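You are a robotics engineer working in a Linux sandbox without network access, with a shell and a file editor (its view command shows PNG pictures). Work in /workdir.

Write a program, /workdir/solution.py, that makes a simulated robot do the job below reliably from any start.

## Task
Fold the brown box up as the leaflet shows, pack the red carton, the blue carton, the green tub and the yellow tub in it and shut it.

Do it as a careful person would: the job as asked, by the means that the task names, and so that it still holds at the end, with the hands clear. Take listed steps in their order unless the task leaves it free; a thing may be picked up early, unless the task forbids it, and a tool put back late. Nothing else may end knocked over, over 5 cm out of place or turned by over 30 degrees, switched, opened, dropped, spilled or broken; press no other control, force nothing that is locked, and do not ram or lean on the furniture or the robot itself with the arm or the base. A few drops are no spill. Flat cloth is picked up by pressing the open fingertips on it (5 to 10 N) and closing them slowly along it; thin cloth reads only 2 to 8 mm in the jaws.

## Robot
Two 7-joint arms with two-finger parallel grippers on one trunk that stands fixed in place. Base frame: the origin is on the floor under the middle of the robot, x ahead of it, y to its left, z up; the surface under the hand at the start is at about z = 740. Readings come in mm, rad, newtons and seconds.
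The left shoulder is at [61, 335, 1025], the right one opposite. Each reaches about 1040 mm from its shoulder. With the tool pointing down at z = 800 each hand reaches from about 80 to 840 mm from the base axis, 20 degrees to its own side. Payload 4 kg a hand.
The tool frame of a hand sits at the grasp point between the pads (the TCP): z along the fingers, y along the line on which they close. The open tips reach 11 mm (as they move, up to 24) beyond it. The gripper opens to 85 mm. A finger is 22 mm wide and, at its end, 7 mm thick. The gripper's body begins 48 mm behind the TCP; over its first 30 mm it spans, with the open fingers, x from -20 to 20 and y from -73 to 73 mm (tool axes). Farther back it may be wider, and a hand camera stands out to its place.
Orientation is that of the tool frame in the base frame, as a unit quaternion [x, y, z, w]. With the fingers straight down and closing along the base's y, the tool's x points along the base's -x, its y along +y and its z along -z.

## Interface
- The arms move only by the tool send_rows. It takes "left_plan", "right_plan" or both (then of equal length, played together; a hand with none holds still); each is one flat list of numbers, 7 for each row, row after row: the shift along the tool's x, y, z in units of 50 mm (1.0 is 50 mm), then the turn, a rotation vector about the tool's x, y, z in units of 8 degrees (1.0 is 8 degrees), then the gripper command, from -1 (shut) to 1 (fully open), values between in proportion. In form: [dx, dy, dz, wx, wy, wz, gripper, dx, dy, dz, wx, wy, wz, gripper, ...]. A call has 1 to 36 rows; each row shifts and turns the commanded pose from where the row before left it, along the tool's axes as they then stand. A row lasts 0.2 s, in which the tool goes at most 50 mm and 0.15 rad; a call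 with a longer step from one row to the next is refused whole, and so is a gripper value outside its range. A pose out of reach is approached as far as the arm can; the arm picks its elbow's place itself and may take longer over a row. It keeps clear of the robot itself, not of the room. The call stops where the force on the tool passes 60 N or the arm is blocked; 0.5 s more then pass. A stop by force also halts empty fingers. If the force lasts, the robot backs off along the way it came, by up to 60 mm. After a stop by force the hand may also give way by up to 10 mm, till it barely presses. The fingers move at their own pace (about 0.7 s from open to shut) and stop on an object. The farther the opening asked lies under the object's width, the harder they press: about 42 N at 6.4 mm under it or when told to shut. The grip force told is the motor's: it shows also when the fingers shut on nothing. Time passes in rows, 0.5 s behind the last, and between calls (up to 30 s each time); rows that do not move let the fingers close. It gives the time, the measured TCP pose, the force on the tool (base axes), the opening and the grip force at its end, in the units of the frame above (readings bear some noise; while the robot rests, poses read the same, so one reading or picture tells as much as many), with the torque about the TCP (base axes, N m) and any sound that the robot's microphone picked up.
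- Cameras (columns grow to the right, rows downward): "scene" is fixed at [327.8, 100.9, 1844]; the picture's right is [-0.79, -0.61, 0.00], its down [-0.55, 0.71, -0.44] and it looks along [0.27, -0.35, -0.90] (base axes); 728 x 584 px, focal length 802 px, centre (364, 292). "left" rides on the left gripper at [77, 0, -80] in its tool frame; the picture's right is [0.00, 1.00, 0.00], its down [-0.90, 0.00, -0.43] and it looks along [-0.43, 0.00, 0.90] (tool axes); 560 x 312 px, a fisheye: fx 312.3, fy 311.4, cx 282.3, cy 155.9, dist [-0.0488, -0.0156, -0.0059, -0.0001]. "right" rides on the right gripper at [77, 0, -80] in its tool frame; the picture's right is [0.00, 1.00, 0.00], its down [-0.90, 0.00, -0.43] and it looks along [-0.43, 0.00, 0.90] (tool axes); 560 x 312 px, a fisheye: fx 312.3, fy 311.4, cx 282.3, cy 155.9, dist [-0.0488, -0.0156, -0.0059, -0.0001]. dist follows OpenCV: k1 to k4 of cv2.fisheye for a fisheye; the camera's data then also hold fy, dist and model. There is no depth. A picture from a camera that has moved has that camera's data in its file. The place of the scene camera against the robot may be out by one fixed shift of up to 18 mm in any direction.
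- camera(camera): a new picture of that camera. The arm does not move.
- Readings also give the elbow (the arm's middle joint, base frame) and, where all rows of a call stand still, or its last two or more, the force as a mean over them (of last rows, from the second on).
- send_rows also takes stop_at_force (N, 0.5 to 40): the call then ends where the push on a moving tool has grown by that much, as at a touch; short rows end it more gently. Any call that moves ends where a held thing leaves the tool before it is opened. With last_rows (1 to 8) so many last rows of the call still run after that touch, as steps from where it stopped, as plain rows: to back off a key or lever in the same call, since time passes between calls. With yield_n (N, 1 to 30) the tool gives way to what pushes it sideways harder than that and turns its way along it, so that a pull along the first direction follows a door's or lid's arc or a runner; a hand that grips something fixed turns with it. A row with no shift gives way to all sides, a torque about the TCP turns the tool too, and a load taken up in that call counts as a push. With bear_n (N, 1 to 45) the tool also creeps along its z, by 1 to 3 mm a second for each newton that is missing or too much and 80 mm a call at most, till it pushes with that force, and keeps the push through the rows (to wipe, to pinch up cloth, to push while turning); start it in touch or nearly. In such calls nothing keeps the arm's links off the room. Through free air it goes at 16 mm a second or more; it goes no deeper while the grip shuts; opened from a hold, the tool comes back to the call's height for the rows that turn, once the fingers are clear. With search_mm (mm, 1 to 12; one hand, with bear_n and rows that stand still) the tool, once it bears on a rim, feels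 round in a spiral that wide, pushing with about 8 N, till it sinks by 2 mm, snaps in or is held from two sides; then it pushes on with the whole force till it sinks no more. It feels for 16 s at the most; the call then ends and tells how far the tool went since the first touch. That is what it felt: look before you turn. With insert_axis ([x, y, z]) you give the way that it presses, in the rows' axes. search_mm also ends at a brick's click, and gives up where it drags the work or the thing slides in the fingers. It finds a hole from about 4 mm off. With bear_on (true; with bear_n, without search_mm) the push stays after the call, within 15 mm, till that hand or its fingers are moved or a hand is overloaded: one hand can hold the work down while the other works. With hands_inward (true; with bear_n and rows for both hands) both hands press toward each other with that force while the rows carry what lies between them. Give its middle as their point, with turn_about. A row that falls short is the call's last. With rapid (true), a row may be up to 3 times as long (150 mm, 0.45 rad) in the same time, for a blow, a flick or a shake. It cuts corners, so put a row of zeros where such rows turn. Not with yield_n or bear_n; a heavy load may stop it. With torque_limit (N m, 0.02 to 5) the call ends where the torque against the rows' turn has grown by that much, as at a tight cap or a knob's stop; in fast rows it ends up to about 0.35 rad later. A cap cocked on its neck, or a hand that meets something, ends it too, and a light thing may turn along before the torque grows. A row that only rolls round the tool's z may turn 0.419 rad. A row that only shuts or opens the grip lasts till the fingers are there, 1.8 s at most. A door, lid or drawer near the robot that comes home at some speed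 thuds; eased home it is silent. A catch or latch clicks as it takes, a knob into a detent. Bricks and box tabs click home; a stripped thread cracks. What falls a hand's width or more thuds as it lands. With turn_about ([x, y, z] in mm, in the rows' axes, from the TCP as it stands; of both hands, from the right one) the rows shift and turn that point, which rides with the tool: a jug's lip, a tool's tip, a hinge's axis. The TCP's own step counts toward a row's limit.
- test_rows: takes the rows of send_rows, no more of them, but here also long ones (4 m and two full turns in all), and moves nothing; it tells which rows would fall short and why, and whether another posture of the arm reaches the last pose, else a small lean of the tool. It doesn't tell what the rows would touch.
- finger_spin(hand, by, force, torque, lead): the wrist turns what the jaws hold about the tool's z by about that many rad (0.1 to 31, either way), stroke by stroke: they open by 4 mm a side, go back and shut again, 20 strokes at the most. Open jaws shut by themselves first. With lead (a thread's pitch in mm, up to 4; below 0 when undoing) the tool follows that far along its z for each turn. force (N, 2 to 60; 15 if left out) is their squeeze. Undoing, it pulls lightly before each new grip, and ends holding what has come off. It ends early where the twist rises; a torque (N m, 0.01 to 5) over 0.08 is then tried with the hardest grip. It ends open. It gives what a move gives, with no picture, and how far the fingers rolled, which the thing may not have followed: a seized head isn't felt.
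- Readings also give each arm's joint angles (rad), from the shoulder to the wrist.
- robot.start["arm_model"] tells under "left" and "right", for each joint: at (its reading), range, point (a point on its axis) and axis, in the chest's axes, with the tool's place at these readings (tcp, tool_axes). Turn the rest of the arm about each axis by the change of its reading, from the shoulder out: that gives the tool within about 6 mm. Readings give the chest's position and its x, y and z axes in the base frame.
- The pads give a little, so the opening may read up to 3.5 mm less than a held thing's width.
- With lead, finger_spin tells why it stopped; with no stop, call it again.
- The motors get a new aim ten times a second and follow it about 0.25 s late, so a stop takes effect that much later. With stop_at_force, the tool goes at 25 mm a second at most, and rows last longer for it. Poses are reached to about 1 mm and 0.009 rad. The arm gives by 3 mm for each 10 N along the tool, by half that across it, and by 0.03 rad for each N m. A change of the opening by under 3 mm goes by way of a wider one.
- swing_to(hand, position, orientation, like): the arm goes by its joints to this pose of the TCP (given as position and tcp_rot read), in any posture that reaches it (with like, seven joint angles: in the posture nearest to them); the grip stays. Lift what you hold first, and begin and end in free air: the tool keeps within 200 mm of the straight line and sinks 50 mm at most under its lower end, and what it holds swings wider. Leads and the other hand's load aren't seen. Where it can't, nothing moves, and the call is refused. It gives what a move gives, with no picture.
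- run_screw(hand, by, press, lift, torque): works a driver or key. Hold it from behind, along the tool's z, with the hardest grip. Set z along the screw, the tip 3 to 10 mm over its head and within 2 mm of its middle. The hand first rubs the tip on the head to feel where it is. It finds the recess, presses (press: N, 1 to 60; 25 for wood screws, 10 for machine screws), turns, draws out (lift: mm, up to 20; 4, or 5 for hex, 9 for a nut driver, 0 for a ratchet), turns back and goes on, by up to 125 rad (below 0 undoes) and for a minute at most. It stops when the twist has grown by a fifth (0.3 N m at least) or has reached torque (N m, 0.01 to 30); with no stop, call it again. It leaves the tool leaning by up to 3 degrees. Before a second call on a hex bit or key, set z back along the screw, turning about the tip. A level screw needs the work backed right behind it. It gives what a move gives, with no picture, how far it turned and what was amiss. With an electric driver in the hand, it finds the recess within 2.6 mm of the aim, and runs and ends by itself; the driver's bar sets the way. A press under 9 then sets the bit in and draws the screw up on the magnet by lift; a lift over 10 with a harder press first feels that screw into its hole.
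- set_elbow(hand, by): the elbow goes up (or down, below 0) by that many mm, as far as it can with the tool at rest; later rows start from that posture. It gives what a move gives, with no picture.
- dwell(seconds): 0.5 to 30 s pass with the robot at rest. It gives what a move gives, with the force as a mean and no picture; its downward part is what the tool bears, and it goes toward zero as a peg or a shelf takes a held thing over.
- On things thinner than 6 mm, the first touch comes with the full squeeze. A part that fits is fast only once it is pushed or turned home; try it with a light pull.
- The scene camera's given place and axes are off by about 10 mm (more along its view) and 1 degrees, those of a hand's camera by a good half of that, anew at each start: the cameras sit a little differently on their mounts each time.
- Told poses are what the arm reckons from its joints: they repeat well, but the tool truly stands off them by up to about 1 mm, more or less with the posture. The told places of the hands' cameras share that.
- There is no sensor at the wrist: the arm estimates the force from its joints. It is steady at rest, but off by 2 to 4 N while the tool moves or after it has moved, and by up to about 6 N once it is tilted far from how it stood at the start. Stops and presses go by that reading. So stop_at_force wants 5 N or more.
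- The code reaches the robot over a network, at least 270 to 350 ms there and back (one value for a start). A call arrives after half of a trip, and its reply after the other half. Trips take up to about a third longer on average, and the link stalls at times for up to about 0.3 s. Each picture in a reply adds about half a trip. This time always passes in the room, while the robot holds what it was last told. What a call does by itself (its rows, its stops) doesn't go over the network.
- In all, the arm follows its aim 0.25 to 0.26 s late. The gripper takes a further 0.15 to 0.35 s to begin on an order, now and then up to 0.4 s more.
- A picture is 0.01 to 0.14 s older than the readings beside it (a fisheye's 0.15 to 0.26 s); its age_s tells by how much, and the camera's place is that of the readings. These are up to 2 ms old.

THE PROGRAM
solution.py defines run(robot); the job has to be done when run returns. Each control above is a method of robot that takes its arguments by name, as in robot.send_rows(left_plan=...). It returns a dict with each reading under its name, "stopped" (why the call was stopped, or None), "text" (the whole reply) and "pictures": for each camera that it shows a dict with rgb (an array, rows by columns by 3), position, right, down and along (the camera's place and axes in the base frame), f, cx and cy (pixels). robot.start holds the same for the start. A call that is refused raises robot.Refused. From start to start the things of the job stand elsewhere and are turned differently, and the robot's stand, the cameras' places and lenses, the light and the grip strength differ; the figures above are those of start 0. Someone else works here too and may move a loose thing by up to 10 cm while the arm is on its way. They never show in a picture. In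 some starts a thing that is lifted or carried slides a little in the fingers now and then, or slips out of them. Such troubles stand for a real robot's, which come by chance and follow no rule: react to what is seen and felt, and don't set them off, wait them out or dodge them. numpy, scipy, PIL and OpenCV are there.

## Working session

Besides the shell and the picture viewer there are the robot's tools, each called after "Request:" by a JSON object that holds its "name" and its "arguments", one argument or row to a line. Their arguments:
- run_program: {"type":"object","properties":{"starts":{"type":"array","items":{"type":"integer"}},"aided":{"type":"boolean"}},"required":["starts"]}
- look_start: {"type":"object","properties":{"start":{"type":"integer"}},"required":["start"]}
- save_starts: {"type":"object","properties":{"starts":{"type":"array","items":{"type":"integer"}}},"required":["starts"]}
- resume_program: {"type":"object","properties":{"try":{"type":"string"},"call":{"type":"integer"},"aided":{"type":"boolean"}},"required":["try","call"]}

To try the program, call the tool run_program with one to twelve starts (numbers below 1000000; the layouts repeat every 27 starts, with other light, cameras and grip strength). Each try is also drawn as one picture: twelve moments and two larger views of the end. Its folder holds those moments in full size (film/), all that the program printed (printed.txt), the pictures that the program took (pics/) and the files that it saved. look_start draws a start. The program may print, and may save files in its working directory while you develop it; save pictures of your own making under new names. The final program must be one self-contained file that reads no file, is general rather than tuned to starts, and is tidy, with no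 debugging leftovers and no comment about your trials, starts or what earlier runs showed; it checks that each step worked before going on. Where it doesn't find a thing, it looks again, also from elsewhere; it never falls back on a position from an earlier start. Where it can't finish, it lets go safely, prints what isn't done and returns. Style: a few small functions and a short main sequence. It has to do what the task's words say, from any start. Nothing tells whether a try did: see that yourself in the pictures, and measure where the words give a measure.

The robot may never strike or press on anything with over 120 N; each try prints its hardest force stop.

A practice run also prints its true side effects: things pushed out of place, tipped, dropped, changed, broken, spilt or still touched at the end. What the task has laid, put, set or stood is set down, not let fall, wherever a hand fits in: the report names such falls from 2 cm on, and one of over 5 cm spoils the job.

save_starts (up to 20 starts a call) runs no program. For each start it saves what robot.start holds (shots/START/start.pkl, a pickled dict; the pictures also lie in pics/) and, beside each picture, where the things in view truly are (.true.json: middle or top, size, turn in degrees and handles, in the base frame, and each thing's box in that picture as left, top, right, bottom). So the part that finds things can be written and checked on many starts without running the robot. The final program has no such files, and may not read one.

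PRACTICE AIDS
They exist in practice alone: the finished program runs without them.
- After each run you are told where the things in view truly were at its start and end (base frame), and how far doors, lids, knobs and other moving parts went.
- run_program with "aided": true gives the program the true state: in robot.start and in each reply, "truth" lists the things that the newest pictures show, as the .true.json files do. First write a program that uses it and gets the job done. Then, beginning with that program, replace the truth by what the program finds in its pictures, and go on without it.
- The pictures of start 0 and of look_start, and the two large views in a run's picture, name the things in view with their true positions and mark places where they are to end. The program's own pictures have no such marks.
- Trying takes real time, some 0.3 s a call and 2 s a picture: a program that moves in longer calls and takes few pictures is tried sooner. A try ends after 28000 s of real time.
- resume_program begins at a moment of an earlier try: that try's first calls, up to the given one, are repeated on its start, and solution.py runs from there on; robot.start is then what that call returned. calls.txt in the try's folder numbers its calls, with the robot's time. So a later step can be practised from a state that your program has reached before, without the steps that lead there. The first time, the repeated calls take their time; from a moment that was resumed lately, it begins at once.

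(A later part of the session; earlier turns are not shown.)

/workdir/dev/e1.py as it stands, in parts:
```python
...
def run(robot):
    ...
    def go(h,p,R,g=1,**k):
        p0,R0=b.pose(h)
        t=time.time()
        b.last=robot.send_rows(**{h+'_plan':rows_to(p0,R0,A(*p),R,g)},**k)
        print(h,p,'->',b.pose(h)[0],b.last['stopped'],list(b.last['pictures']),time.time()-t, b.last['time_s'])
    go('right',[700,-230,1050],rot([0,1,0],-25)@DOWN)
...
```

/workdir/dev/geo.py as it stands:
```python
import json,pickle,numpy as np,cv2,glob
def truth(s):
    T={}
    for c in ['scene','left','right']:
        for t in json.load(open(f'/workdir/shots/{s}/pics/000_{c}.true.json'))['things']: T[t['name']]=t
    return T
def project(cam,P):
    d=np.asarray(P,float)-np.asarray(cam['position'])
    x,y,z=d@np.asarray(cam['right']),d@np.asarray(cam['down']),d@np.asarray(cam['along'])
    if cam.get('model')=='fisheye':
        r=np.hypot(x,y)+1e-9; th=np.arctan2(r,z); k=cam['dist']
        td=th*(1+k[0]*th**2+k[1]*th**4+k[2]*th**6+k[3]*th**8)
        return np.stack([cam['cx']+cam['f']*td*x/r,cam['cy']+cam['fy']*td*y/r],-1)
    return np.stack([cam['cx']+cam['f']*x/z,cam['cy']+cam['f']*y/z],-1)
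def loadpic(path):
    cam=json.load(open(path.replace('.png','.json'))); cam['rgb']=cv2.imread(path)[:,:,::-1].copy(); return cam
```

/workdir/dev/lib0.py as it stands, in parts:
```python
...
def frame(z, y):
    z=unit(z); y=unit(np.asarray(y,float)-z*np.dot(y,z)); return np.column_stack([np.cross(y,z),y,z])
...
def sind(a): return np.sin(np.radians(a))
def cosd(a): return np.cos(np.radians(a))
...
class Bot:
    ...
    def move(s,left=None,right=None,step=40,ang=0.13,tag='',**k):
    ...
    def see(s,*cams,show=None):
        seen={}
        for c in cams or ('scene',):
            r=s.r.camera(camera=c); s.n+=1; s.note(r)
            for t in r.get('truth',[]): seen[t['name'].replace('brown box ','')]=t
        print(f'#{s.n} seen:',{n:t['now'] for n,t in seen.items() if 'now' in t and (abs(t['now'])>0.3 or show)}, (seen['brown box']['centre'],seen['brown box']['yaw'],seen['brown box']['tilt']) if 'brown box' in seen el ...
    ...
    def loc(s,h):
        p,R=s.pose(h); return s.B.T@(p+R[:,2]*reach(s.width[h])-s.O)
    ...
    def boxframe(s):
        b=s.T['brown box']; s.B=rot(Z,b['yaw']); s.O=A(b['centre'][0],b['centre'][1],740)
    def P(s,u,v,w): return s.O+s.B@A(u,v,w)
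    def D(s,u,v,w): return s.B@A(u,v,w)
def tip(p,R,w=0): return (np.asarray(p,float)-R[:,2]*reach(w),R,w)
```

Request:
{"name": "resume_program", "arguments": {
  "try": "007_start0",
  "call": 7,
  "aided": true
}}

```text
start 0: the program ran to its end; ended at 87 s after 30 calls; force stops 0; side effects: ox box is still touched; picture: runs/009_start0/film.png
truly, at the start (base frame, mm): brown box middle [587.0, -235.0, 741.0], turned -82.0 degrees; red carton middle [726.0, 82.0, 756.0], turned -54.0 degrees; brown box inside top [589.0, -235.0, 743.0], turned -82.0 degrees; blue carton middle [640.0, -41.0, 756.0], turned 77.0 degrees; green tub middle [454.0, -489.0, 756.0], turned 27.0 degrees; yellow tub middle [631.0, -500.0, 756.0], turned 78.0 degrees; brown box right front ear middle [499.0, -368.0, 741.0], turned to -0.0 degrees (shut 90.0, open 0.0); brown box right side middle [605.0, -353.0, 741.0], turned to 0.0 degrees (shut 90.0, open 0.0); pivot pin middle [707.0, 462.0, 749.0], turned -90.0 degrees; brown box front wall middle [484.0, -250.0, 741.0], turned to -0.0 degrees (shut 90.0, open 0.0); brown box wall top middle [458.0, -254.0, 741.0], turned to -0.0 degrees (shut 90.0, open 0.0); brown box inner wall middle [433.0, -258.0, 741.0], turned to 0.0 degrees (shut 90.0, open 0.0); ball knob middle [715.0, 392.0, 754.0], turned -90.0 degrees; brown box right back ear middle [707.0, -337.0, 741.0], turned to 0.0 degrees (shut 90.0, open 0.0); red lever middle [775.0, 517.0, 756.0], turned -93.0 degrees; brown box back wall middle [690.0, -220.0, 741.0], turned to -0.0 degrees (shut 90.0, open 0.0)
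truly, at the end (base frame, mm): brown box middle [590.0, -238.0, 741.0], turned -81.0 degrees; red carton middle [726.0, 82.0, 756.0], turned -54.0 degrees; brown box inside top [592.0, -238.0, 743.0], turned -81.0 degrees; blue carton middle [640.0, -41.0, 756.0], turned 77.0 degrees; green tub middle [454.0, -489.0, 756.0], turned 27.0 degrees; yellow tub middle [631.0, -500.0, 756.0], turned 78.0 degrees; brown box right side middle [608.0, -356.0, 744.0], turned to 7.1 degrees (shut 90.0, open 0.0); brown box left side middle [572.0, -121.0, 742.0], turned to 0.1 degrees (shut 90.0, open 0.0); brown box left front ear middle [467.0, -137.0, 742.0], turned to 0.0 degrees (shut 90.0, open 0.0); brown box front wall middle [487.0, -254.0, 742.0], turned to 0.0 degrees (shut 90.0, open 0.0); brown box right front ear middle [502.0, -372.0, 744.0], turned to -0.0 degrees (shut 90.0, open 0.0); brown box right back ear middle [710.0, -340.0, 744.0], turned to 0.0 degrees (shut 90.0, open 0.0); brown box wall top middle [461.0, -258.0, 742.0], turned to -0.0 degrees (shut 90.0, open 0.0); brown box left back ear middle [675.0, -105.0, 742.0], turned to 0.1 degrees (shut 90.0, open 0.0); brown box back wall middle [693.0, -223.0, 741.0], turned to 0.1 degrees (shut 90.0, open 0.0); brown box inner wall middle [436.0, -261.0, 742.0], turned to -0.0 degrees (shut 90.0, open 0.0)
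truly, parts that move: brown box right front ear turns from 90 (shut) to 0 (open) degrees: -0 at the start, -0 to -0 on the way, -0 at the end; brown box right side turns from 90 (shut) to 0 (open) degrees: 0 at the start, 0 to 25.2 on the way, 7.1 at the end; brown box front wall turns from 90 (shut) to 0 (open) degrees: -0 at the start, -0 to -0 on the way, 0 at the end; brown box wall top turns from 90 (shut) to 0 (open) degrees: -0 at the start, -0 to -0 on the way, -0 at the end; brown box inner wall turns from 90 (shut) to 0 (open) degrees: 0 at the start, 0 to 0 on the way, -0 at the end; brown box right back ear turns from 90 (shut) to 0 (open) degrees: 0 at the start, 0 to 0 on the way, 0 at the end; brown box back wall turns from 90 (shut) to 0 (open) degrees: -0 at the start, -0 to 0.1 on the way, 0.1 at the end; brown box left side turns from 90 (shut) to 0 (open) degrees: 0 at the start, 0 to 0.1 on the way, 0.1 at the end
#2 seen: {} ([588.0, -236.0, 741.0], -82.0, 0)
#3 t=19.9  Fl[-5.9  6.7 25.7] | r err [-0.1 -1.2  4.9] 0.2d w0.0 Fr[ 0.8 -0.1  2.2] stopped in row 10 (right hand): touch
#4 t=23.7  Fl[-5.9  6.4 26.3] | r err [ 0.5 -9.  -1.2] 1.0d w0.0 Fr[ 0.9 -9.2 -1. ] 
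#5 seen: {'right side': 25.2} ([589.0, -237.0, 741.0], -82.0, 0)
#6 t=25.3  Fl[-5.8  5.9 26.1] | r err [-0.2  0.4 -1. ] 0.3d w0.0 Fr[-1.4  1.5  0. ] 
#7 seen: {'right side': 7.1} ([589.0, -237.0, 741.0], -82.0, 0)
[139.   -0.2  24. ]
#8 t=27.2  Fl[-5.6  5.9 26.3] | r err [-0.2 -0.1 -0.6] 0.2d w0.0 Fr[0.6 1.9 0.3] 
#9 seen: {'right side': 7.1} ([589.0, -237.0, 741.0], -82.0, 0)
#10 t=30.1  Fl[-5.2  5.2 25.8] | r err [-0.1  0.5 -0.4] 0.3d w0.0 Fr[-0.4  0.6  0.5] 
#11 seen: {'right side': 7.1} ([589.0, -237.0, 741.0], -82.0, 0)
90 [108.6  -0.   34.1]
#12 t=32.8  Fl[-5.   5.3 25.9] | r err [ 0.2 -0.  -0.1] 0.2d w0.0 Fr[-0.4  1.8  0.5] 
#13 seen: {'right side': 7.1} ([589.0, -237.0, 741.0], -82.0, 0)
#14 t=35.8  Fl[-4.9  5.  25.8] | r err [0.1 0.7 0.1] 0.2d w0.0 Fr[0.6 0.5 0.6] 
#15 seen: {'right side': 7.1} ([589.0, -237.0, 741.0], -82.0, 0)
110 [97.   0.2 33.1]
#16 t=38.9  Fl[-5.   5.2 25.9] | r err [-0.3  0.2 -0.7] 0.2d w0.0 Fr[0.5 1.5 0.9] 
#17 seen: {'right side': 7.1} ([589.0, -237.0, 741.0], -82.0, 0)
#18 t=42.2  Fl[-3.6  4.9 25.4] | r err [-0.4  0.2 -0.9] 0.3d w0.0 Fr[0.1 0.7 0.3] 
#19 seen: {'right side': 7.1} ([589.0, -237.0, 741.0], -82.0, 0)
130 [87.3 -0.4 26.8]
#20 t=45.7  Fl[-3.5  4.5 24.9] | r err [-0.5  0.1 -0.5] 0.2d w0.0 Fr[-0.7  1.4  0.2] 
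#21 seen: {'right side': 7.1} ([589.0, -238.0, 741.0], -82.0, 0)
#22 t=49.3  Fl[-3.   4.5 25.4] | r err [-0.3  0.5 -1.3] 0.3d w0.0 Fr[-1.   1.   1.6] 
#23 seen: {'right side': 7.1} ([590.0, -238.0, 741.0], -82.0, 0)
150 [79.2 -0.3 18. ]
#24 t=53.2  Fl[-3.   4.1 24.8] | r err [-0.9  0.3 -1. ] 0.2d w0.0 Fr[-0.2  0.7 -1.1] 
#25 seen: {'right side': 7.1} ([590.0, -238.0, 741.0], -82.0, 0)
#26 seen: {'right side': 7.1} ([590.0, -238.0, 741.0], -81.0, 0)
#28 seen: {'right side': 7.1} ([590.0, -238.0, 741.0], -81.0, 0)
```

```bash
cd /workdir; d=$(ls -d runs/* | tail -1); head -n 9 $d/printed.txt | cut -c1-260
```

```text
#2 seen: {} ([588.0, -236.0, 741.0], -82.0, 0)
#3 t=19.9  Fl[-5.9  6.7 25.7] | r err [-0.1 -1.2  4.9] 0.2d w0.0 Fr[ 0.8 -0.1  2.2] stopped in row 10 (right hand): touch
#4 t=23.7  Fl[-5.9  6.4 26.3] | r err [ 0.5 -9.  -1.2] 1.0d w0.0 Fr[ 0.9 -9.2 -1. ] 
#5 seen: {'right side': 25.2} ([589.0, -237.0, 741.0], -82.0, 0)
#6 t=25.3  Fl[-5.8  5.9 26.1] | r err [-0.2  0.4 -1. ] 0.3d w0.0 Fr[-1.4  1.5  0. ] 
#7 seen: {'right side': 7.1} ([589.0, -237.0, 741.0], -82.0, 0)
[139.   -0.2  24. ]
#8 t=27.2  Fl[-5.6  5.9 26.3] | r err [-0.2 -0.1 -0.6] 0.2d w0.0 Fr[0.6 1.9 0.3] 
#9 seen: {'right side': 7.1} ([589.0, -237.0, 741.0], -82.0, 0)
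```

```bash
cd /workdir/dev && cat > e4.py <<'E'
def run(robot):
    b=Bot(robot); b.see('right'); b.boxframe(); P,D=b.P,b.D
    Rr=frame(-Z,D(0,-1,0))
    b.move(right=tip(P(160,0,-5),Rr),step=2,stop_at_force=6)
    z0=b.loc('right')[2]
    b.move(right=[tip(P(96.5+11+45*cosd(a)-8,0,z0+45*sind(a)),Rr) for a in (0,0,0,0,3,6,10,15,20,25,28)],step=4)
    b.move(right=[tip(P(160,0,20),Rr),tip(P(160,0,z0),Rr)],step=10); b.see('right')
    def corner(a,r=33): return tip(P(96.5+11+r*cosd(a)+1.5*sind(a),0,1.5+r*sind(a)-1.5*cosd(a)),Rr)
    b.move(right=[tip(P(96.5+11+45*cosd(a)-6*cosd(a),0,z0+45*sind(a)-5),Rr) for a in (7,7,7,7,10,15,20,25,30,40,50,60)],step=4)
    b.see('right'); print(b.loc('right'))
    b.move(right=[tip(P(160,0,25),Rr),tip(P(160,0,10),Rr)],step=10); b.see('right')
    for top in (90,110,130,150):
        b.move(right=[tip(P(142,0,12),Rr),tip(P(130,0,25),Rr)]+[corner(a) for a in range(90,top+1,10)],step=8); b.see('right'); print(top,b.loc('right'))
        b.move(right=[corner(a) for a in range(top,89,-10)]+[tip(P(155,0,20),Rr)],step=8); b.see('right')
    robot.dwell(seconds=20); b.see('right')
E
cat lib0.py e4.py > ../solution.py
```

```text
(no output)
```

Request:
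{"name": "resume_program", "arguments": {
  "try": "007_start0",
  "call": 7,
  "aided": true
}}

```text
start 0: the program ran to its end; ended at 83 s after 27 calls; force stops 0; side effects: ox box is still touched; picture: runs/010_start0/film.png
truly, at the start (base frame, mm): brown box middle [587.0, -235.0, 741.0], turned -82.0 degrees; red carton middle [726.0, 82.0, 756.0], turned -54.0 degrees; brown box inside top [589.0, -235.0, 743.0], turned -82.0 degrees; blue carton middle [640.0, -41.0, 756.0], turned 77.0 degrees; green tub middle [454.0, -489.0, 756.0], turned 27.0 degrees; yellow tub middle [631.0, -500.0, 756.0], turned 78.0 degrees; brown box right front ear middle [499.0, -368.0, 741.0], turned to -0.0 degrees (shut 90.0, open 0.0); brown box right side middle [605.0, -353.0, 741.0], turned to 0.0 degrees (shut 90.0, open 0.0); pivot pin middle [707.0, 462.0, 749.0], turned -90.0 degrees; brown box front wall middle [484.0, -250.0, 741.0], turned to -0.0 degrees (shut 90.0, open 0.0); brown box wall top middle [458.0, -254.0, 741.0], turned to -0.0 degrees (shut 90.0, open 0.0); brown box inner wall middle [433.0, -258.0, 741.0], turned to 0.0 degrees (shut 90.0, open 0.0); ball knob middle [715.0, 392.0, 754.0], turned -90.0 degrees; brown box right back ear middle [707.0, -337.0, 741.0], turned to 0.0 degrees (shut 90.0, open 0.0); red lever middle [775.0, 517.0, 756.0], turned -93.0 degrees; brown box back wall middle [690.0, -220.0, 741.0], turned to -0.0 degrees (shut 90.0, open 0.0)
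truly, at the end (base frame, mm): brown box middle [590.0, -238.0, 741.0], turned -81.0 degrees; red carton middle [726.0, 82.0, 756.0], turned -54.0 degrees; brown box inside top [592.0, -238.0, 743.0], turned -81.0 degrees; blue carton middle [640.0, -41.0, 756.0], turned 77.0 degrees; green tub middle [454.0, -489.0, 756.0], turned 27.0 degrees; yellow tub middle [631.0, -500.0, 756.0], turned 78.0 degrees; brown box right side middle [605.0, -339.0, 763.0], turned to 74.9 degrees (shut 90.0, open 0.0); brown box left side middle [572.0, -120.0, 742.0], turned to 0.2 degrees (shut 90.0, open 0.0); brown box left front ear middle [467.0, -136.0, 742.0], turned to 0.0 degrees (shut 90.0, open 0.0); brown box front wall middle [487.0, -254.0, 742.0], turned to 0.0 degrees (shut 90.0, open 0.0); brown box right front ear middle [500.0, -356.0, 763.0], turned to -1.0 degrees (shut 90.0, open 0.0); brown box right back ear middle [708.0, -324.0, 763.0], turned to -1.0 degrees (shut 90.0, open 0.0); brown box wall top middle [461.0, -257.0, 742.0], turned to -0.0 degrees (shut 90.0, open 0.0); brown box left back ear middle [675.0, -105.0, 742.0], turned to 0.1 degrees (shut 90.0, open 0.0); brown box back wall middle [693.0, -222.0, 741.0], turned to 0.1 degrees (shut 90.0, open 0.0); brown box inner wall middle [436.0, -261.0, 742.0], turned to -0.0 degrees (shut 90.0, open 0.0)
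truly, parts that move: brown box right front ear turns from 90 (shut) to 0 (open) degrees: -0 at the start, -7.7 to -0 on the way, -1 at the end; brown box right side turns from 90 (shut) to 0 (open) degrees: 0 at the start, 0 to 138.7 on the way, 74.9 at the end; brown box front wall turns from 90 (shut) to 0 (open) degrees: -0 at the start, -0 to -0 on the way, 0 at the end; brown box wall top turns from 90 (shut) to 0 (open) degrees: -0 at the start, -0 to -0 on the way, -0 at the end; brown box inner wall turns from 90 (shut) to 0 (open) degrees: 0 at the start, 0 to 0 on the way, -0 at the end; brown box right back ear turns from 90 (shut) to 0 (open) degrees: 0 at the start, -7.6 to 0 on the way, -1 at the end; brown box back wall turns from 90 (shut) to 0 (open) degrees: -0 at the start, -0 to 0.1 on the way, 0.1 at the end; brown box left side turns from 90 (shut) to 0 (open) degrees: 0 at the start, 0 to 0.2 on the way, 0.2 at the end
#1 seen: {} ([588.0, -236.0, 741.0], -82.0, 0)
#2 t=19.5  Fl[-6.   6.8 26.1] | r err [ 0.2 -1.   4.9] 0.2d w0.0 Fr[0.2 0.  1.8] stopped in row 10 (right hand): touch
#3 t=23.5  Fl[-5.6  6.1 26. ] | r err [-0.4  0.4 -0.6] 0.3d w0.0 Fr[-0.9  0.6 -0.4] 
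#4 t=25.5  Fl[-5.3  5.7 25.9] | r err [-0.1  0.6  0.1] 0.3d w0.0 Fr[-0.9  0.7  0.9] 
#5 seen: {'right side': 1.5} ([589.0, -237.0, 741.0], -82.0, 0)
#6 t=30.4  Fl[-5.   5.5 25.9] | r err [ 0.6 -7.1  2.2] 0.9d w0.0 Fr[-0.3 -8.6  5.1] 
#7 seen: {'right side': 55.4} ([589.0, -237.0, 741.0], -82.0, 0)
[134.5  -0.4  36.1]
#8 t=32.9  Fl[-4.9  5.2 25.7] | r err [ 0.3 -0.7 -0.8] 0.3d w0.0 Fr[-0.2  0.9  0.6] 
#9 seen: {'right side': 25.5} ([589.0, -237.0, 741.0], -82.0, 0)
#10 t=36.0  Fl[-5.   5.2 25.5] | r err [ 0.6 -2.9 -0.9] 0.5d w0.0 Fr[ 1.5 -3.  -0.9] 
#11 seen: {'right side': 87.2} ([589.0, -237.0, 741.0], -82.0, 0)
90 [112.1   0.2  33.6]
#12 t=38.9  Fl[-5.   5.7 25.8] | r err [ 0.  -0.4 -0.9] 0.3d w0.0 Fr[0.2 1.5 0.9] 
#13 seen: {'right side': 44.1} ([589.0, -237.0, 741.0], -82.0, 0)
#14 t=42.2  Fl[-4.   5.4 25.4] | r err [ 0.  -3.5 -0.6] 0.6d w0.0 Fr[ 0.2 -4.5 -0.5] 
#15 seen: {'right side': 105.6} ([589.0, -237.0, 741.0], -82.0, 0)
110 [101.3  -0.5  32.4]
#16 t=45.5  Fl[-3.9  4.9 24.9] | r err [ 0.5 -0.8 -0.9] 0.3d w0.0 Fr[0.  0.4 0.8] 
#17 seen: {'right side': 54.2} ([589.0, -237.0, 741.0], -82.0, 0)
#18 t=49.2  Fl[-3.2  4.9 25. ] | r err [-0.7 -3.4  0.2] 0.6d w0.0 Fr[-0.8 -3.8  1.8] 
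#19 seen: {'right side': 126.3} ([589.0, -237.0, 741.0], -81.0, 0)
130 [91.  -1.2 27.9]
#20 t=52.9  Fl[-3.2  4.5 24.3] | r err [ 0.1 -1.1 -1.1] 0.3d w0.0 Fr[-0.3  1.1  0.1] 
#21 seen: {'right side': 66.1} ([590.0, -237.0, 741.0], -81.0, 0)
#22 t=57.0  Fl[-2.7  4.2 24.4] | r err [ 0.3 -5.9  4.3] 0.6d w0.0 Fr[-2.9 -7.6  8.5] 
#23 seen: {'right side': 138.7, 'right front ear': -7.7, 'right back ear': -7.6} ([590.0, -238.0, 741.0], -81.0, 0)
150 [85.8 -0.5 23.6]
#24 t=61.1  Fl[-3.   3.9 24.4] | r err [ 0.3 -1.2 -1.5] 0.3d w0.0 Fr[-1.2  0.3  0.1] 
#25 seen: {'right side': 74.9, 'right front ear': -1.0, 'right back ear': -1.0} ([590.0, -238.0, 741.0], -81.0, 0)
#26 seen: {'right side': 74.9, 'right front ear': -1.0, 'right back ear': -1.0} ([590.0, -238.0, 741.0], -81.0, 0)
```

```bash
cd /workdir; d=$(ls -d runs/* | tail -1); head -n 9 $d/printed.txt | cut -c1-260
```

```text
#1 seen: {} ([588.0, -236.0, 741.0], -82.0, 0)
#2 t=19.5  Fl[-6.   6.8 26.1] | r err [ 0.2 -1.   4.9] 0.2d w0.0 Fr[0.2 0.  1.8] stopped in row 10 (right hand): touch
#3 t=23.5  Fl[-5.6  6.1 26. ] | r err [-0.4  0.4 -0.6] 0.3d w0.0 Fr[-0.9  0.6 -0.4] 
#4 t=25.5  Fl[-5.3  5.7 25.9] | r err [-0.1  0.6  0.1] 0.3d w0.0 Fr[-0.9  0.7  0.9] 
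#5 seen: {'right side': 1.5} ([589.0, -237.0, 741.0], -82.0, 0)
#6 t=30.4  Fl[-5.   5.5 25.9] | r err [ 0.6 -7.1  2.2] 0.9d w0.0 Fr[-0.3 -8.6  5.1] 
#7 seen: {'right side': 55.4} ([589.0, -237.0, 741.0], -82.0, 0)
[134.5  -0.4  36.1]
#8 t=32.9  Fl[-4.9  5.2 25.7] | r err [ 0.3 -0.7 -0.8] 0.3d w0.0 Fr[-0.2  0.9  0.6] 
```

```bash
cd /workdir; python3 - <<'E'
import sys; sys.path.insert(0,'/workdir/dev')
from geo import *
S=0.25
xs=np.arange(1200,200,-1/S); ys=np.arange(450,-900,-1/S)
Yg,Xg=np.meshgrid(ys,xs)
ims=[]
for s in range(27):
    cam=pickle.load(open(f'shots/{s}/start.pkl','rb'))['pictures']['scene']
    m=project(cam,np.stack([Xg,Yg,740+0*Xg],-1)).astype(np.float32)
    im=cv2.remap(cv2.GaussianBlur(cam['rgb'],(0,0),0.8),m[...,0],m[...,1],cv2.INTER_LINEAR)[:,:,::-1].copy()
    im=np.clip(im*1.25,0,255).astype(np.uint8)
    for x in range(300,1200,100):
        for y in range(-800,401,100): cv2.circle(im,(int((450-y)*S),int((1200-x)*S)),2 if (y==0 or x==400) else 1,(255,0,0) if (y==0 or x==400) else (0,0,255),-1)
    cv2.putText(im,str(s),(5,20),0,0.7,(0,255,255),2); ims.append(im)
ims+= [ims[0]*0]*3
cv2.imwrite('v/a.png',np.vstack([np.hstack(ims[i*5:i*5+5]) for i in range(6)]))
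E
```

```text
(no output)
```

View /workdir/v/a.png

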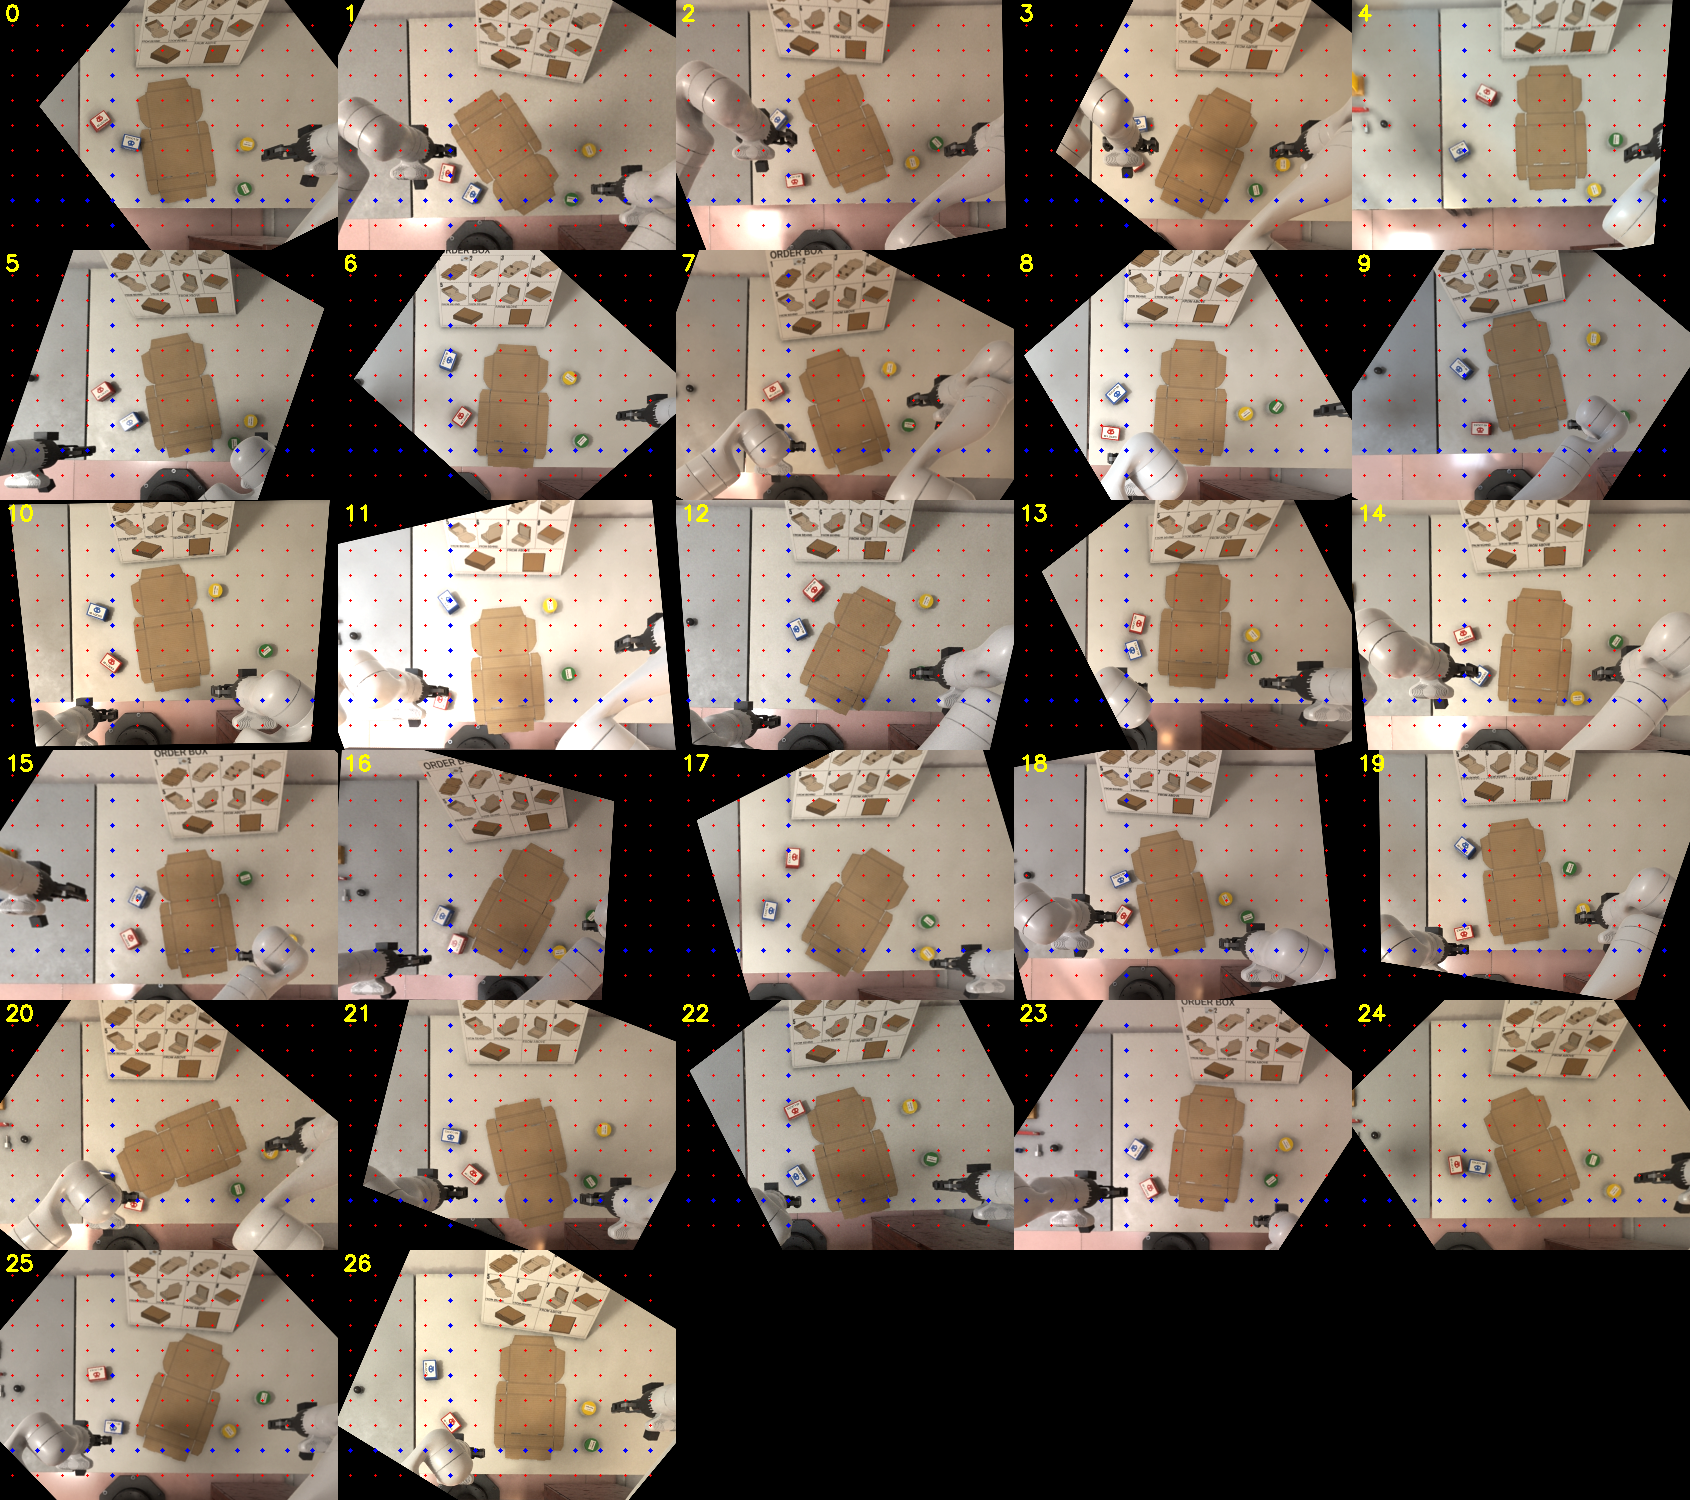

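```bash
cd /workdir/dev && cat > lib0.py <<'E'
import numpy as np, cv2, time, pickle
from scipy.spatial.transform import Rotation as Rot
np.set_printoptions(precision=1, suppress=True, linewidth=160)
HANDS=('left','right')
def A(*v): return np.array(v, float)
def unit(v): v=np.asarray(v,float); return v/np.linalg.norm(v)
def frame(z, y):
    z=unit(z); y=unit(np.asarray(y,float)-z*np.dot(y,z)); return np.column_stack([np.cross(y,z),y,z])
def framex(z,x): return frame(z,np.cross(z,x))
def rot(axis, deg): return Rot.from_rotvec(unit(axis)*np.radians(deg)).as_matrix()
X,Y,Z=np.eye(3)
def sind(a): return np.sin(np.radians(a))
def cosd(a): return np.cos(np.radians(a))
def reach(w): return float(np.interp(w,[0,10,20,40,60,72,85],[23.6,23.9,23.7,21.9,18.4,15,10.3]))
def tip(p,R,w=0): return (np.asarray(p,float)-R[:,2]*reach(w),R,w)
class Bot:
    def __init__(s, robot, n0=0):
        s.r=robot; s.last=robot.start; s.T={}; s.quiet=False
        s.width={h: 85. if robot.start[h+'_grip_width']>80 else (0. if robot.start[h+'_grip_width']<5 else robot.start[h+'_grip_width']) for h in HANDS}
        s.note(robot.start); s.n=n0; s.cmd={h:s.pose(h) for h in HANDS}
    def note(s,r):
        for t in r.get('truth',[]) or []: s.T[t['name'].replace('brown box ','')]=t
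    def pose(s,h):
        return np.array(s.last[h+'_position'],float), Rot.from_quat(s.last[h+'_tcp_rot']).as_matrix()
    def force(s,h): return np.array(s.last[h+'_force'])
    def plan(s,ways,step=40,ang=0.13):
        cur={h:s.cmd[h]+(s.width[h],) for h in ways}; rows={h:[] for h in ways}
        for k in range(max(len(w) for w in ways.values())):
            seg={}; n=1
            for h,w in ways.items():
                p0,R0,g0=cur[h]; p1,R1,g1=w[min(k,len(w)-1)][:3]
                st=w[k][3] if k<len(w) and len(w[k])>3 else step
                rv=Rot.from_matrix(R0.T@R1).as_rotvec(); seg[h]=(p0,R0,np.asarray(p1,float)-p0,rv,g1); cur[h]=(np.asarray(p1,float),R1,g1)
                n=int(max(n,np.ceil(np.linalg.norm(p1-p0)/st-1e-6),np.ceil(np.linalg.norm(rv)/ang)))
            for h,(p0,R0,d,rv,g) in seg.items():
                for i in range(n):
                    Ri=R0@Rot.from_rotvec(rv*i/n).as_matrix()
                    rows[h].append([*(Ri.T@d/n/50),*(np.degrees(rv/n)/8),g/42.5-1])
        return rows
    def move(s,left=None,right=None,step=40,ang=0.13,tag='',loaded=False,**k):
        ways={h:(w if isinstance(w,list) else [w]) for h,w in (('left',left),('right',right)) if w is not None}
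        if not loaded: s.sync(*ways)
        rows=s.plan(ways,step,ang); n=len(next(iter(rows.values())))
        for i in range(0,n,36):
            s.last=s.r.send_rows(**{h+'_plan':[float(x) for r in rows[h][i:i+36] for x in r] for h in rows},**k); s.n+=1
            if s.last['stopped'] or 'out of reach' in s.last['text']: break
        odd=s.last['stopped'] or 'out of reach' in s.last['text'] or 'bear_n' in k
        for h,w in ways.items():
            s.width[h]=w[-1][2]; s.cmd[h]=s.pose(h) if odd else (np.asarray(w[-1][0],float),w[-1][1])
        msg=f'#{s.n} t={s.last["time_s"]} {tag}'
        for h in HANDS:
            if h in ways:
                p,R=s.pose(h); msg+=f' | {h[0]} e{p-ways[h][-1][0]} {np.degrees(Rot.from_matrix(R.T@ways[h][-1][1]).magnitude()):.0f}d w{s.last[h+"_grip_width"]:.0f}'
            if h in ways or np.linalg.norm(s.force(h))>5: msg+=f' F{h[0]}{np.round(s.force(h)).astype(int)}'
        extra=[l for l in s.last['text'].split('\n') if not l.startswith(('time_s','left_','right_','chest','truth','right joints','left joints'))]
        extra=' '.join(extra).replace("the force on the tool changed by as much as was asked; the commanded pose now lies on the row's line, as far along as the tool got",'touch').replace('approached as far as the arm can','')[:220]
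        if not s.quiet or tag or (extra and 'touch' not in extra): print(msg,extra)
        return s.last
    def mv(s,h,w,**k): return s.move(**{h:w},**k)
    def see(s,*cams,tag=''):
        seen={}
        for c in cams or ('scene',):
            r=s.r.camera(camera=c); s.n+=1; s.note(r)
            for t in r.get('truth',[]): seen[t['name'].replace('brown box ','')]=t
        sh=lambda n:''.join(w[0] for w in n.split()[:-1])+'_'+n.split()[-1]
        print(f'#{s.n} {tag} seen:',' '.join(f"{sh(n)}={t['now']:.0f}" for n,t in sorted(seen.items()) if 'now' in t and abs(t['now'])>0.5), (seen['brown box']['centre'],seen['brown box']['yaw'],seen['brown box']['tilt']) if 'brown box' in seen else '')
    def sync(s,*hs):
        for h in hs or HANDS: s.cmd[h]=s.pose(h)
    def loc(s,h):
        p,R=s.pose(h); return s.B.T@(p+R[:,2]*reach(s.width[h])-s.O)
    def swing(s,h,p,R,like=None):
        k={} if like is None else {'like':[float(x) for x in like]}
        s.last=s.r.swing_to(hand=h,position=[float(x) for x in p],orientation=[float(x) for x in Rot.from_matrix(R).as_quat()],**k); s.n+=1
        s.cmd[h]=(np.asarray(p,float),R)
    def home(s):
        s.swing('right',A(450,-400,1000),frame(-Z,-X),[-0.1,0.29,0,1.67,0,1.18,-1.5])
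        s.swing('left',A(450,200,1000),frame(-Z,X),[0.32,0.29,0,1.67,0,1.18,-1.89])
    def press(s,h,n=20,rows=6,on=True):
        p,R=s.pose(h)
        s.last=s.r.send_rows(**{h+'_plan':[0,0,0,0,0,0,s.width[h]/42.5-1]*rows},bear_n=n,bear_on=on,insert_axis=[float(x) for x in R.T@-Z]); s.n+=1; s.sync(h)
        if not s.quiet: print(f'#{s.n} press',h,s.force(h),s.pose(h)[0]-p)
    def touch(s,h,depth=20,f=6):
        p,R=s.pose(h); s.mv(h,(p-depth*Z,R,s.width[h]),step=2.5,stop_at_force=f); return bool(s.last['stopped'])
    def up(s,h,dz,w=None):
        p,R=s.pose(h); return (p+dz*Z,R,s.width[h] if w is None else w)
    def boxframe(s):
        b=s.T['brown box']; s.B=rot(Z,b['yaw']); s.O=A(b['centre'][0],b['centre'][1],740)
    def P(s,u,v,w): return s.O+s.B@A(u,v,w)
    def D(s,u,v,w): return s.B@A(u,v,w)
E
cat > e5.py <<'E'
def carry(b,name,dest):
    t=b.T[name]; c=A(*t['centre'][:2],740)
    rad=unit((c-A(60,-330,740)))
    axes=[rot(Z,t['yaw']+a)@X for a in (0,180)]
    x=max(axes,key=lambda a:a@rad)
    R=framex(-Z*cosd(15)+x*sind(15),x)
    b.move(right=[tip(c+150*Z,R,85),tip(c+60*Z,R,85),tip(c+20*Z,R,85)+(10,)])
    p,_=b.pose('right')
    b.move(right=[(p,R,0)]*2,tag='grip'); print(b.last['right_finger_force'])
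    d=A(*dest,740)-c
    b.move(right=[(p+15*Z,R,0,8)],tag='lift'); robot_f=b.r.dwell(seconds=1); b.n+=1; print(robot_f['right_force'])
    b.move(right=[(p+50*Z,R,0),(p+50*Z+d,R,0),(p+d+10*Z,R,0,10),(p+d,R,0,3),(p+d,R,0),(p+d,R,85),(p+d,R,85),(p+d+80*Z,R,85)])
def run(robot):
    b=Bot(robot); b.boxframe(); P,D=b.P,b.D
    b.home()
    carry(b,'blue carton',(520,-620)); carry(b,'red carton',(640,-620))
    b.see('scene')
    R=frame(-Z,D(0,-1,0))
    R=frame(-Z,D(-1,0,0))
    R=framex(-Z,D(0,1,0))
    b.move(right=[tip(P(0,104,100),R,85),tip(P(0,104,10),R,85)]); b.touch('right')
    p,R=b.pose('right')
    b.move(right=(p-7*Z,R,85),step=3,loaded=True)
    b.move(left=b.up('left',10))
    b.sync('right'); p,R=b.pose('right')
    b.move(right=(p,R,85))
    b.move(right=(p+A(-60,40,0),R,85),step=6,bear_n=10); b.see('scene','right')
    p,R=b.pose('right')
    b.move(right=(p,rot(Z,-20)@R,85),step=6,ang=0.04,bear_n=10); b.see('scene','right')
    p,R=b.pose('right')
    b.move(right=(p,rot(Z,20)@R,85),step=6,ang=0.04,bear_n=4); b.see('scene','right')
    b.move(right=b.up('right',30))
E
cat lib0.py e5.py > ../solution.py
```

```text
(no output)
```

Request:
{"name": "run_program", "arguments": {
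  "starts": [0],
  "aided": true
}}

```text
start 0: the program ran to its end; ended at 61 s after 28 calls; force stops 0; side effects: none; picture: runs/011_start0/film.png
truly, at the start (base frame, mm): brown box middle [587.0, -235.0, 741.0], turned -82.0 degrees; red carton middle [726.0, 82.0, 756.0], turned -54.0 degrees; brown box inside top [589.0, -235.0, 743.0], turned -82.0 degrees; blue carton middle [640.0, -41.0, 756.0], turned 77.0 degrees; green tub middle [454.0, -489.0, 756.0], turned 27.0 degrees; yellow tub middle [631.0, -500.0, 756.0], turned 78.0 degrees; brown box right front ear middle [499.0, -368.0, 741.0], turned to -0.0 degrees (shut 90.0, open 0.0); brown box right side middle [605.0, -353.0, 741.0], turned to 0.0 degrees (shut 90.0, open 0.0); pivot pin middle [707.0, 462.0, 749.0], turned -90.0 degrees; brown box front wall middle [484.0, -250.0, 741.0], turned to -0.0 degrees (shut 90.0, open 0.0); brown box wall top middle [458.0, -254.0, 741.0], turned to -0.0 degrees (shut 90.0, open 0.0); brown box inner wall middle [433.0, -258.0, 741.0], turned to 0.0 degrees (shut 90.0, open 0.0); ball knob middle [715.0, 392.0, 754.0], turned -90.0 degrees; brown box right back ear middle [707.0, -337.0, 741.0], turned to 0.0 degrees (shut 90.0, open 0.0); red lever middle [775.0, 517.0, 756.0], turned -93.0 degrees; brown box back wall middle [690.0, -220.0, 741.0], turned to -0.0 degrees (shut 90.0, open 0.0)
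truly, at the end (base frame, mm): brown box middle [539.0, -207.0, 742.0], turned -83.0 degrees; red carton middle [726.0, 82.0, 756.0], turned -54.0 degrees; brown box inside top [541.0, -207.0, 743.0], turned -83.0 degrees; blue carton middle [665.0, -26.0, 756.0], turned 78.0 degrees; green tub middle [454.0, -489.0, 756.0], turned 27.0 degrees; yellow tub middle [631.0, -500.0, 756.0], turned 78.0 degrees; brown box back wall middle [643.0, -193.0, 741.0], turned to 0.0 degrees (shut 90.0, open 0.0); brown box left back ear middle [627.0, -75.0, 742.0], turned to 0.6 degrees (shut 90.0, open 0.0); brown box lid middle [741.0, -180.0, 741.0], turned to -0.0 degrees (shut 90.0, open 0.0); brown box right back ear middle [658.0, -311.0, 742.0], turned to 1.3 degrees (shut 90.0, open 0.0); brown box left side middle [524.0, -89.0, 742.0], turned to 0.3 degrees (shut 90.0, open 0.0); brown box left lid wing middle [730.0, -72.0, 742.0], turned to 0.2 degrees (shut 90.0, open 0.0); brown box right side middle [555.0, -325.0, 742.0], turned to 0.7 degrees (shut 90.0, open 0.0); brown box right lid wing middle [758.0, -288.0, 742.0], turned to 0.3 degrees (shut 90.0, open 0.0); brown box front wall middle [436.0, -220.0, 742.0], turned to -0.0 degrees (shut 90.0, open 0.0); brown box lid flap middle [835.0, -168.0, 741.0], turned to -0.0 degrees (shut 90.0, open 0.0)
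truly, parts that move: brown box right front ear turns from 90 (shut) to 0 (open) degrees: -0 at the start, -0 to -0 on the way, -0 at the end; brown box right side turns from 90 (shut) to 0 (open) degrees: 0 at the start, 0 to 0.7 on the way, 0.7 at the end; brown box front wall turns from 90 (shut) to 0 (open) degrees: -0 at the start, -0 to -0 on the way, -0 at the end; brown box wall top turns from 90 (shut) to 0 (open) degrees: -0 at the start, -0 to -0 on the way, 0 at the end; brown box inner wall turns from 90 (shut) to 0 (open) degrees: 0 at the start, 0 to 0 on the way, 0 at the end; brown box right back ear turns from 90 (shut) to 0 (open) degrees: 0 at the start, 0 to 1.4 on the way, 1.3 at the end; brown box back wall turns from 90 (shut) to 0 (open) degrees: -0 at the start, -0 to -0 on the way, 0 at the end; brown box left front ear turns from 90 (shut) to 0 (open) degrees: -0 at the start, -0 to -0 on the way, -0 at the end
#3 t=14.1  | r e[ 6.8 -0.2 12. ] 2d w86 Fr[ 1 -2 16] 
#4 t=15.9 grip | r e[-5.3  2.  -6.7] 1d w32 Fr[0 2 7] 
25.5
#5 t=17.4 lift | r e[ -3.3  -1.7 -13.6] 1d w32 Fr[0 2 1] stopped in row 3 (right hand): the held thing left the tool; the commanded pose is now the measured one
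[-0.3, 1.5, 0.0]
#7 t=26.8  | r e[-0.6  0.2  1.1] 0d w85 Fr[0 1 0] 
#8 t=32.4  | r e[-20.4 -55.3 124.4] 11d w85 Fr[0 2 1] right hand out of reach, : row 18 (row 18: joint 4 at its end (1 is at the shoulder); short by 21.0 mm and 0.07 rad)
#9 t=34.9 grip | r e[-3.3 -1.8 -1.5] 6d w0 Fr[0 1 0] 
34.1
#10 t=36.0 lift | r e[ -4.1  -2.3 -14. ] 5d w0 Fr[0 1 0] right hand out of reach, : row 1 (row 1: joint 4 at its end (1 is at the shoulder); short by 4.0 mm and 0.017 rad)
[-0.4, 0.9, -0.2]
#12 t=39.0  | r e[ 81.1 699.2 -74.7] 5d w0 Fr[0 1 0] right hand out of reach, : row 1 (row 1: joint 4 at its end (1 is at the shoulder); short by 20.0 mm and 0.035 rad)
#13  seen:  ([587.0, -235.0, 741.0], -82.0, 0)
#14 t=43.1  | r e[ 0.4  0.1 -0.6] 0d w85 Fr[0 1 1] 
#15 t=45.0  | r e[ 0.5  0.4 13.9] 0d w85 Fr[0 1 2] stopped in row 6 (right hand): touch
#16 t=46.5  | r e[0.3 0.  6.5] 0d w86 Fr[-2  0 10] 
#17 t=47.5  | l e[-0.8  0.2  0.4] 0d w85 Fl[2 0 1] Fr[-2  0 10] 
#18 t=48.5  | r e[0. 0. 0.] 0d w86 Fr[-2  0 10] 
#19 t=51.9  | r e[ 3.1 -1.4 -0.1] 0d w86 Fr[ 3  0 10] 
#21  seen: lb_ear=1 rb_ear=1 r_side=1 ([541.0, -208.0, 741.0], -82.0, 0)
#22 t=55.5  | r e[-0.9  0.  -0.1] 1d w86 Fr[ 1 -1 10] 
#24  seen: lb_ear=1 rb_ear=1 r_side=1 ([539.0, -207.0, 741.0], -83.0, 0)
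#25 t=59.0  | r e[-3.6  1.3  0.3] 1d w85 Fr[-1  1  5] 
#27  seen: lb_ear=1 rb_ear=1 r_side=1 ([539.0, -207.0, 741.0], -83.0, 0)
#28 t=61.0  | r e[-0.2 -0.1 -1.7] 0d w85 Fr[-1  0  0]
```

```bash
cd /workdir/dev && cat > ops.py <<'E'
SH={'left':A(60,335,1025),'right':A(60,-335,1025)}
def fits(h,p,R,lim=715): return np.linalg.norm(p-310*R[:,2]-SH[h])<lim
def carry(b,name,dest):
    for k in range(2):
        t=b.T[name]; c=A(*t['centre'][:2],740)
        rad=unit((c-SH['right'])*[1,1,0])
        axes=[rot(Z,t['yaw']+a)@X for a in ((0,90,180,270) if 'carton' in name else ())] or [rad]
        x=max(axes,key=lambda a:a@rad+0.35*abs(a@(rot(Z,t['yaw'])@X)))
        for lean in range(0,50,5):
            R=framex(-Z*cosd(lean)+x*sind(lean),x)
            if fits('right',c+90*Z,R): break
        b.move(right=[tip(c+70*Z,R,85)]); b.see('right')
    t=b.T[name]; c=A(*t['centre'][:2],740); p=c+(32-lean*0.25)*Z
    b.move(right=[(p,R,85,12),(p,R,85),(p,R,0)],tag='grip'); print(b.last['right_finger_force'],lean)
    d=A(*dest,740)-c; R2=rot(Z,-np.degrees(np.arctan2(x[1],x[0])))@R
    b.move(right=[(p+45*Z,R,0,15),(p+45*Z+d,R2,0),(p+d+10*Z,R2,0,15),(p+d,R2,0,4),(p+d,R2,0),(p+d,R2,85),(p+d+60*Z,R2,85)])
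def hand_down(h,p,out,lean=None):
    rad=unit((p-SH[h])*[1,1,0])
    for a in range(0,50,5):
        R=framex(-Z*cosd(a)+rad*sind(a),out)
        if fits(h,p+70*Z,R,705): break
    return R
def drag(b,goal,gyaw):
    b.boxframe(); turn=(gyaw-b.T['brown box']['yaw']+180)%360-180
    pts={'left':(-118,40),'right':(118,40)}
    def at(h,f):
        B=rot(Z,turn*f)@b.B; return b.O+(A(*goal,740)-b.O)*f+B@A(*pts[h],3)
    R={h:hand_down(h,at(h,0),Y if h=='left' else -Y) for h in HANDS}
    b.move(**{h:[tip(at(h,0)+60*Z,R[h]),tip(at(h,0)+14*Z,R[h])] for h in HANDS})
    z={}
    for h in HANDS: b.touch(h); z[h]=b.pose(h)[0]-at(h,0)
    b.move(**{h:[(at(h,0)+z[h]-6*Z,R[h],0,3)]*2+[(at(h,f)+z[h]-6*Z,rot(Z,turn*f)@R[h],0,8) for f in (0.25,.5,.75,1,1)] for h in HANDS},tag='drag')
    b.move(**{h:[(b.pose(h)[0],b.pose(h)[1],0,4),b.up(h,80)] for h in HANDS},loaded=True)
def hold(b,h,u,v,lean=20,n=25):
    s=1 if h=='right' else -1
    R=framex(b.D(-s*sind(lean),0,-cosd(lean)),b.D(s,0,0))
    b.mv(h,[tip(b.P(u,v,75),R),tip(b.P(u,v,16),R)]); b.touch(h); b.press(h,n)
def leave(b,h):
    s=1 if h=='right' else -1
    R=framex(-Z,b.D(s,0,0))
    b.mv(h,[b.up(h,4)+(2,),b.up(h,70),tip(b.P(s*190,0,100),R)])
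def side(b,s,pre=6):
    h='right' if s>0 else 'left'; P=lambda u,v,w:b.P(s*u,v,w)
    R=framex(-Z,b.D(s,0,0))
    b.mv(h,[tip(P(158,0,70),R),tip(P(158,0,8),R)]); b.touch(h); z0=b.loc(h)[2]
    arc=lambda a,d=0:tip(P(96.5+11+45*cosd(a)-pre*cosd(a),0,z0+45*sind(a)-d),R)
    b.mv(h,[arc(0)+(3,)]*4+[arc(8)+(1.5,),arc(16)+(2,),arc(25,0.5)+(3,),arc(35,1)+(4,),arc(50,3)+(4,)],tag='bite')
    def corner(a,r=33): return tip(P(96.5+11+r*cosd(a)+1.5*sind(a),0,1.5+r*sind(a)-1.5*cosd(a)),R)
    b.mv(h,[tip(P(122,0,32),R)]+[corner(a) for a in range(90,151,10)]+[corner(150)]*2,step=8,loaded=True,tag='over'); b.see(h)
    b.mv(h,[corner(a) for a in (130,110,90)]+[tip(P(135,0,33),R),tip(P(140,0,75),R)],step=12,loaded=True); b.see(h)
def ear(b,s,e,gap=19):
    h='right' if s>0 else 'left'; W=60
    R=framex(-Z,b.D(0,1,0))
    def at(u,v,w,g=W): return (b.P(s*u,e*v,w+reach(W)),R,g)
    def arc(a,r=38):
        return at(101-r*sind(a)+(7 if a<90 else 0)+W/2,78+r*cosd(a)+11,16)
    b.mv(h,[at(116+7+W/2,124,70),at(116+7+W/2,124,16)+(20,)]+[arc(a)+(8,) for a in (0,25,50,75,95)]+[at(91,55,16)+(8,),at(91,55,16),at(91,55,16,gap),at(91,55,16,gap)],tag='ear'); b.see(h)
    b.mv(h,[at(91,55,16),at(91,80,16)+(10,),at(91,95,30)+(10,),at(95,100,70)+(20,)]); b.see(h)
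E
cat > e6.py <<'E'
def run(robot):
    b=Bot(robot); b.boxframe(); b.quiet=True
    b.home()
    carry(b,'blue carton',(530,-620)); carry(b,'red carton',(660,-640))
    b.see('scene')
    drag(b,(490,-170),-90); b.see('scene','right','left')
    b.boxframe()
    hold(b,'left',-45,0); side(b,1)
    leave(b,'left'); hold(b,'right',45,0); b.see('left'); b.boxframe(); side(b,-1)
    ear(b,-1,-1); ear(b,-1,1)
    leave(b,'right'); hold(b,'left',-45,0); b.see('right'); b.boxframe()
    ear(b,1,1); ear(b,1,-1)
    b.see('scene')
E
cat lib0.py ops.py e6.py > ../solution.py
```

```text
(no output)
```

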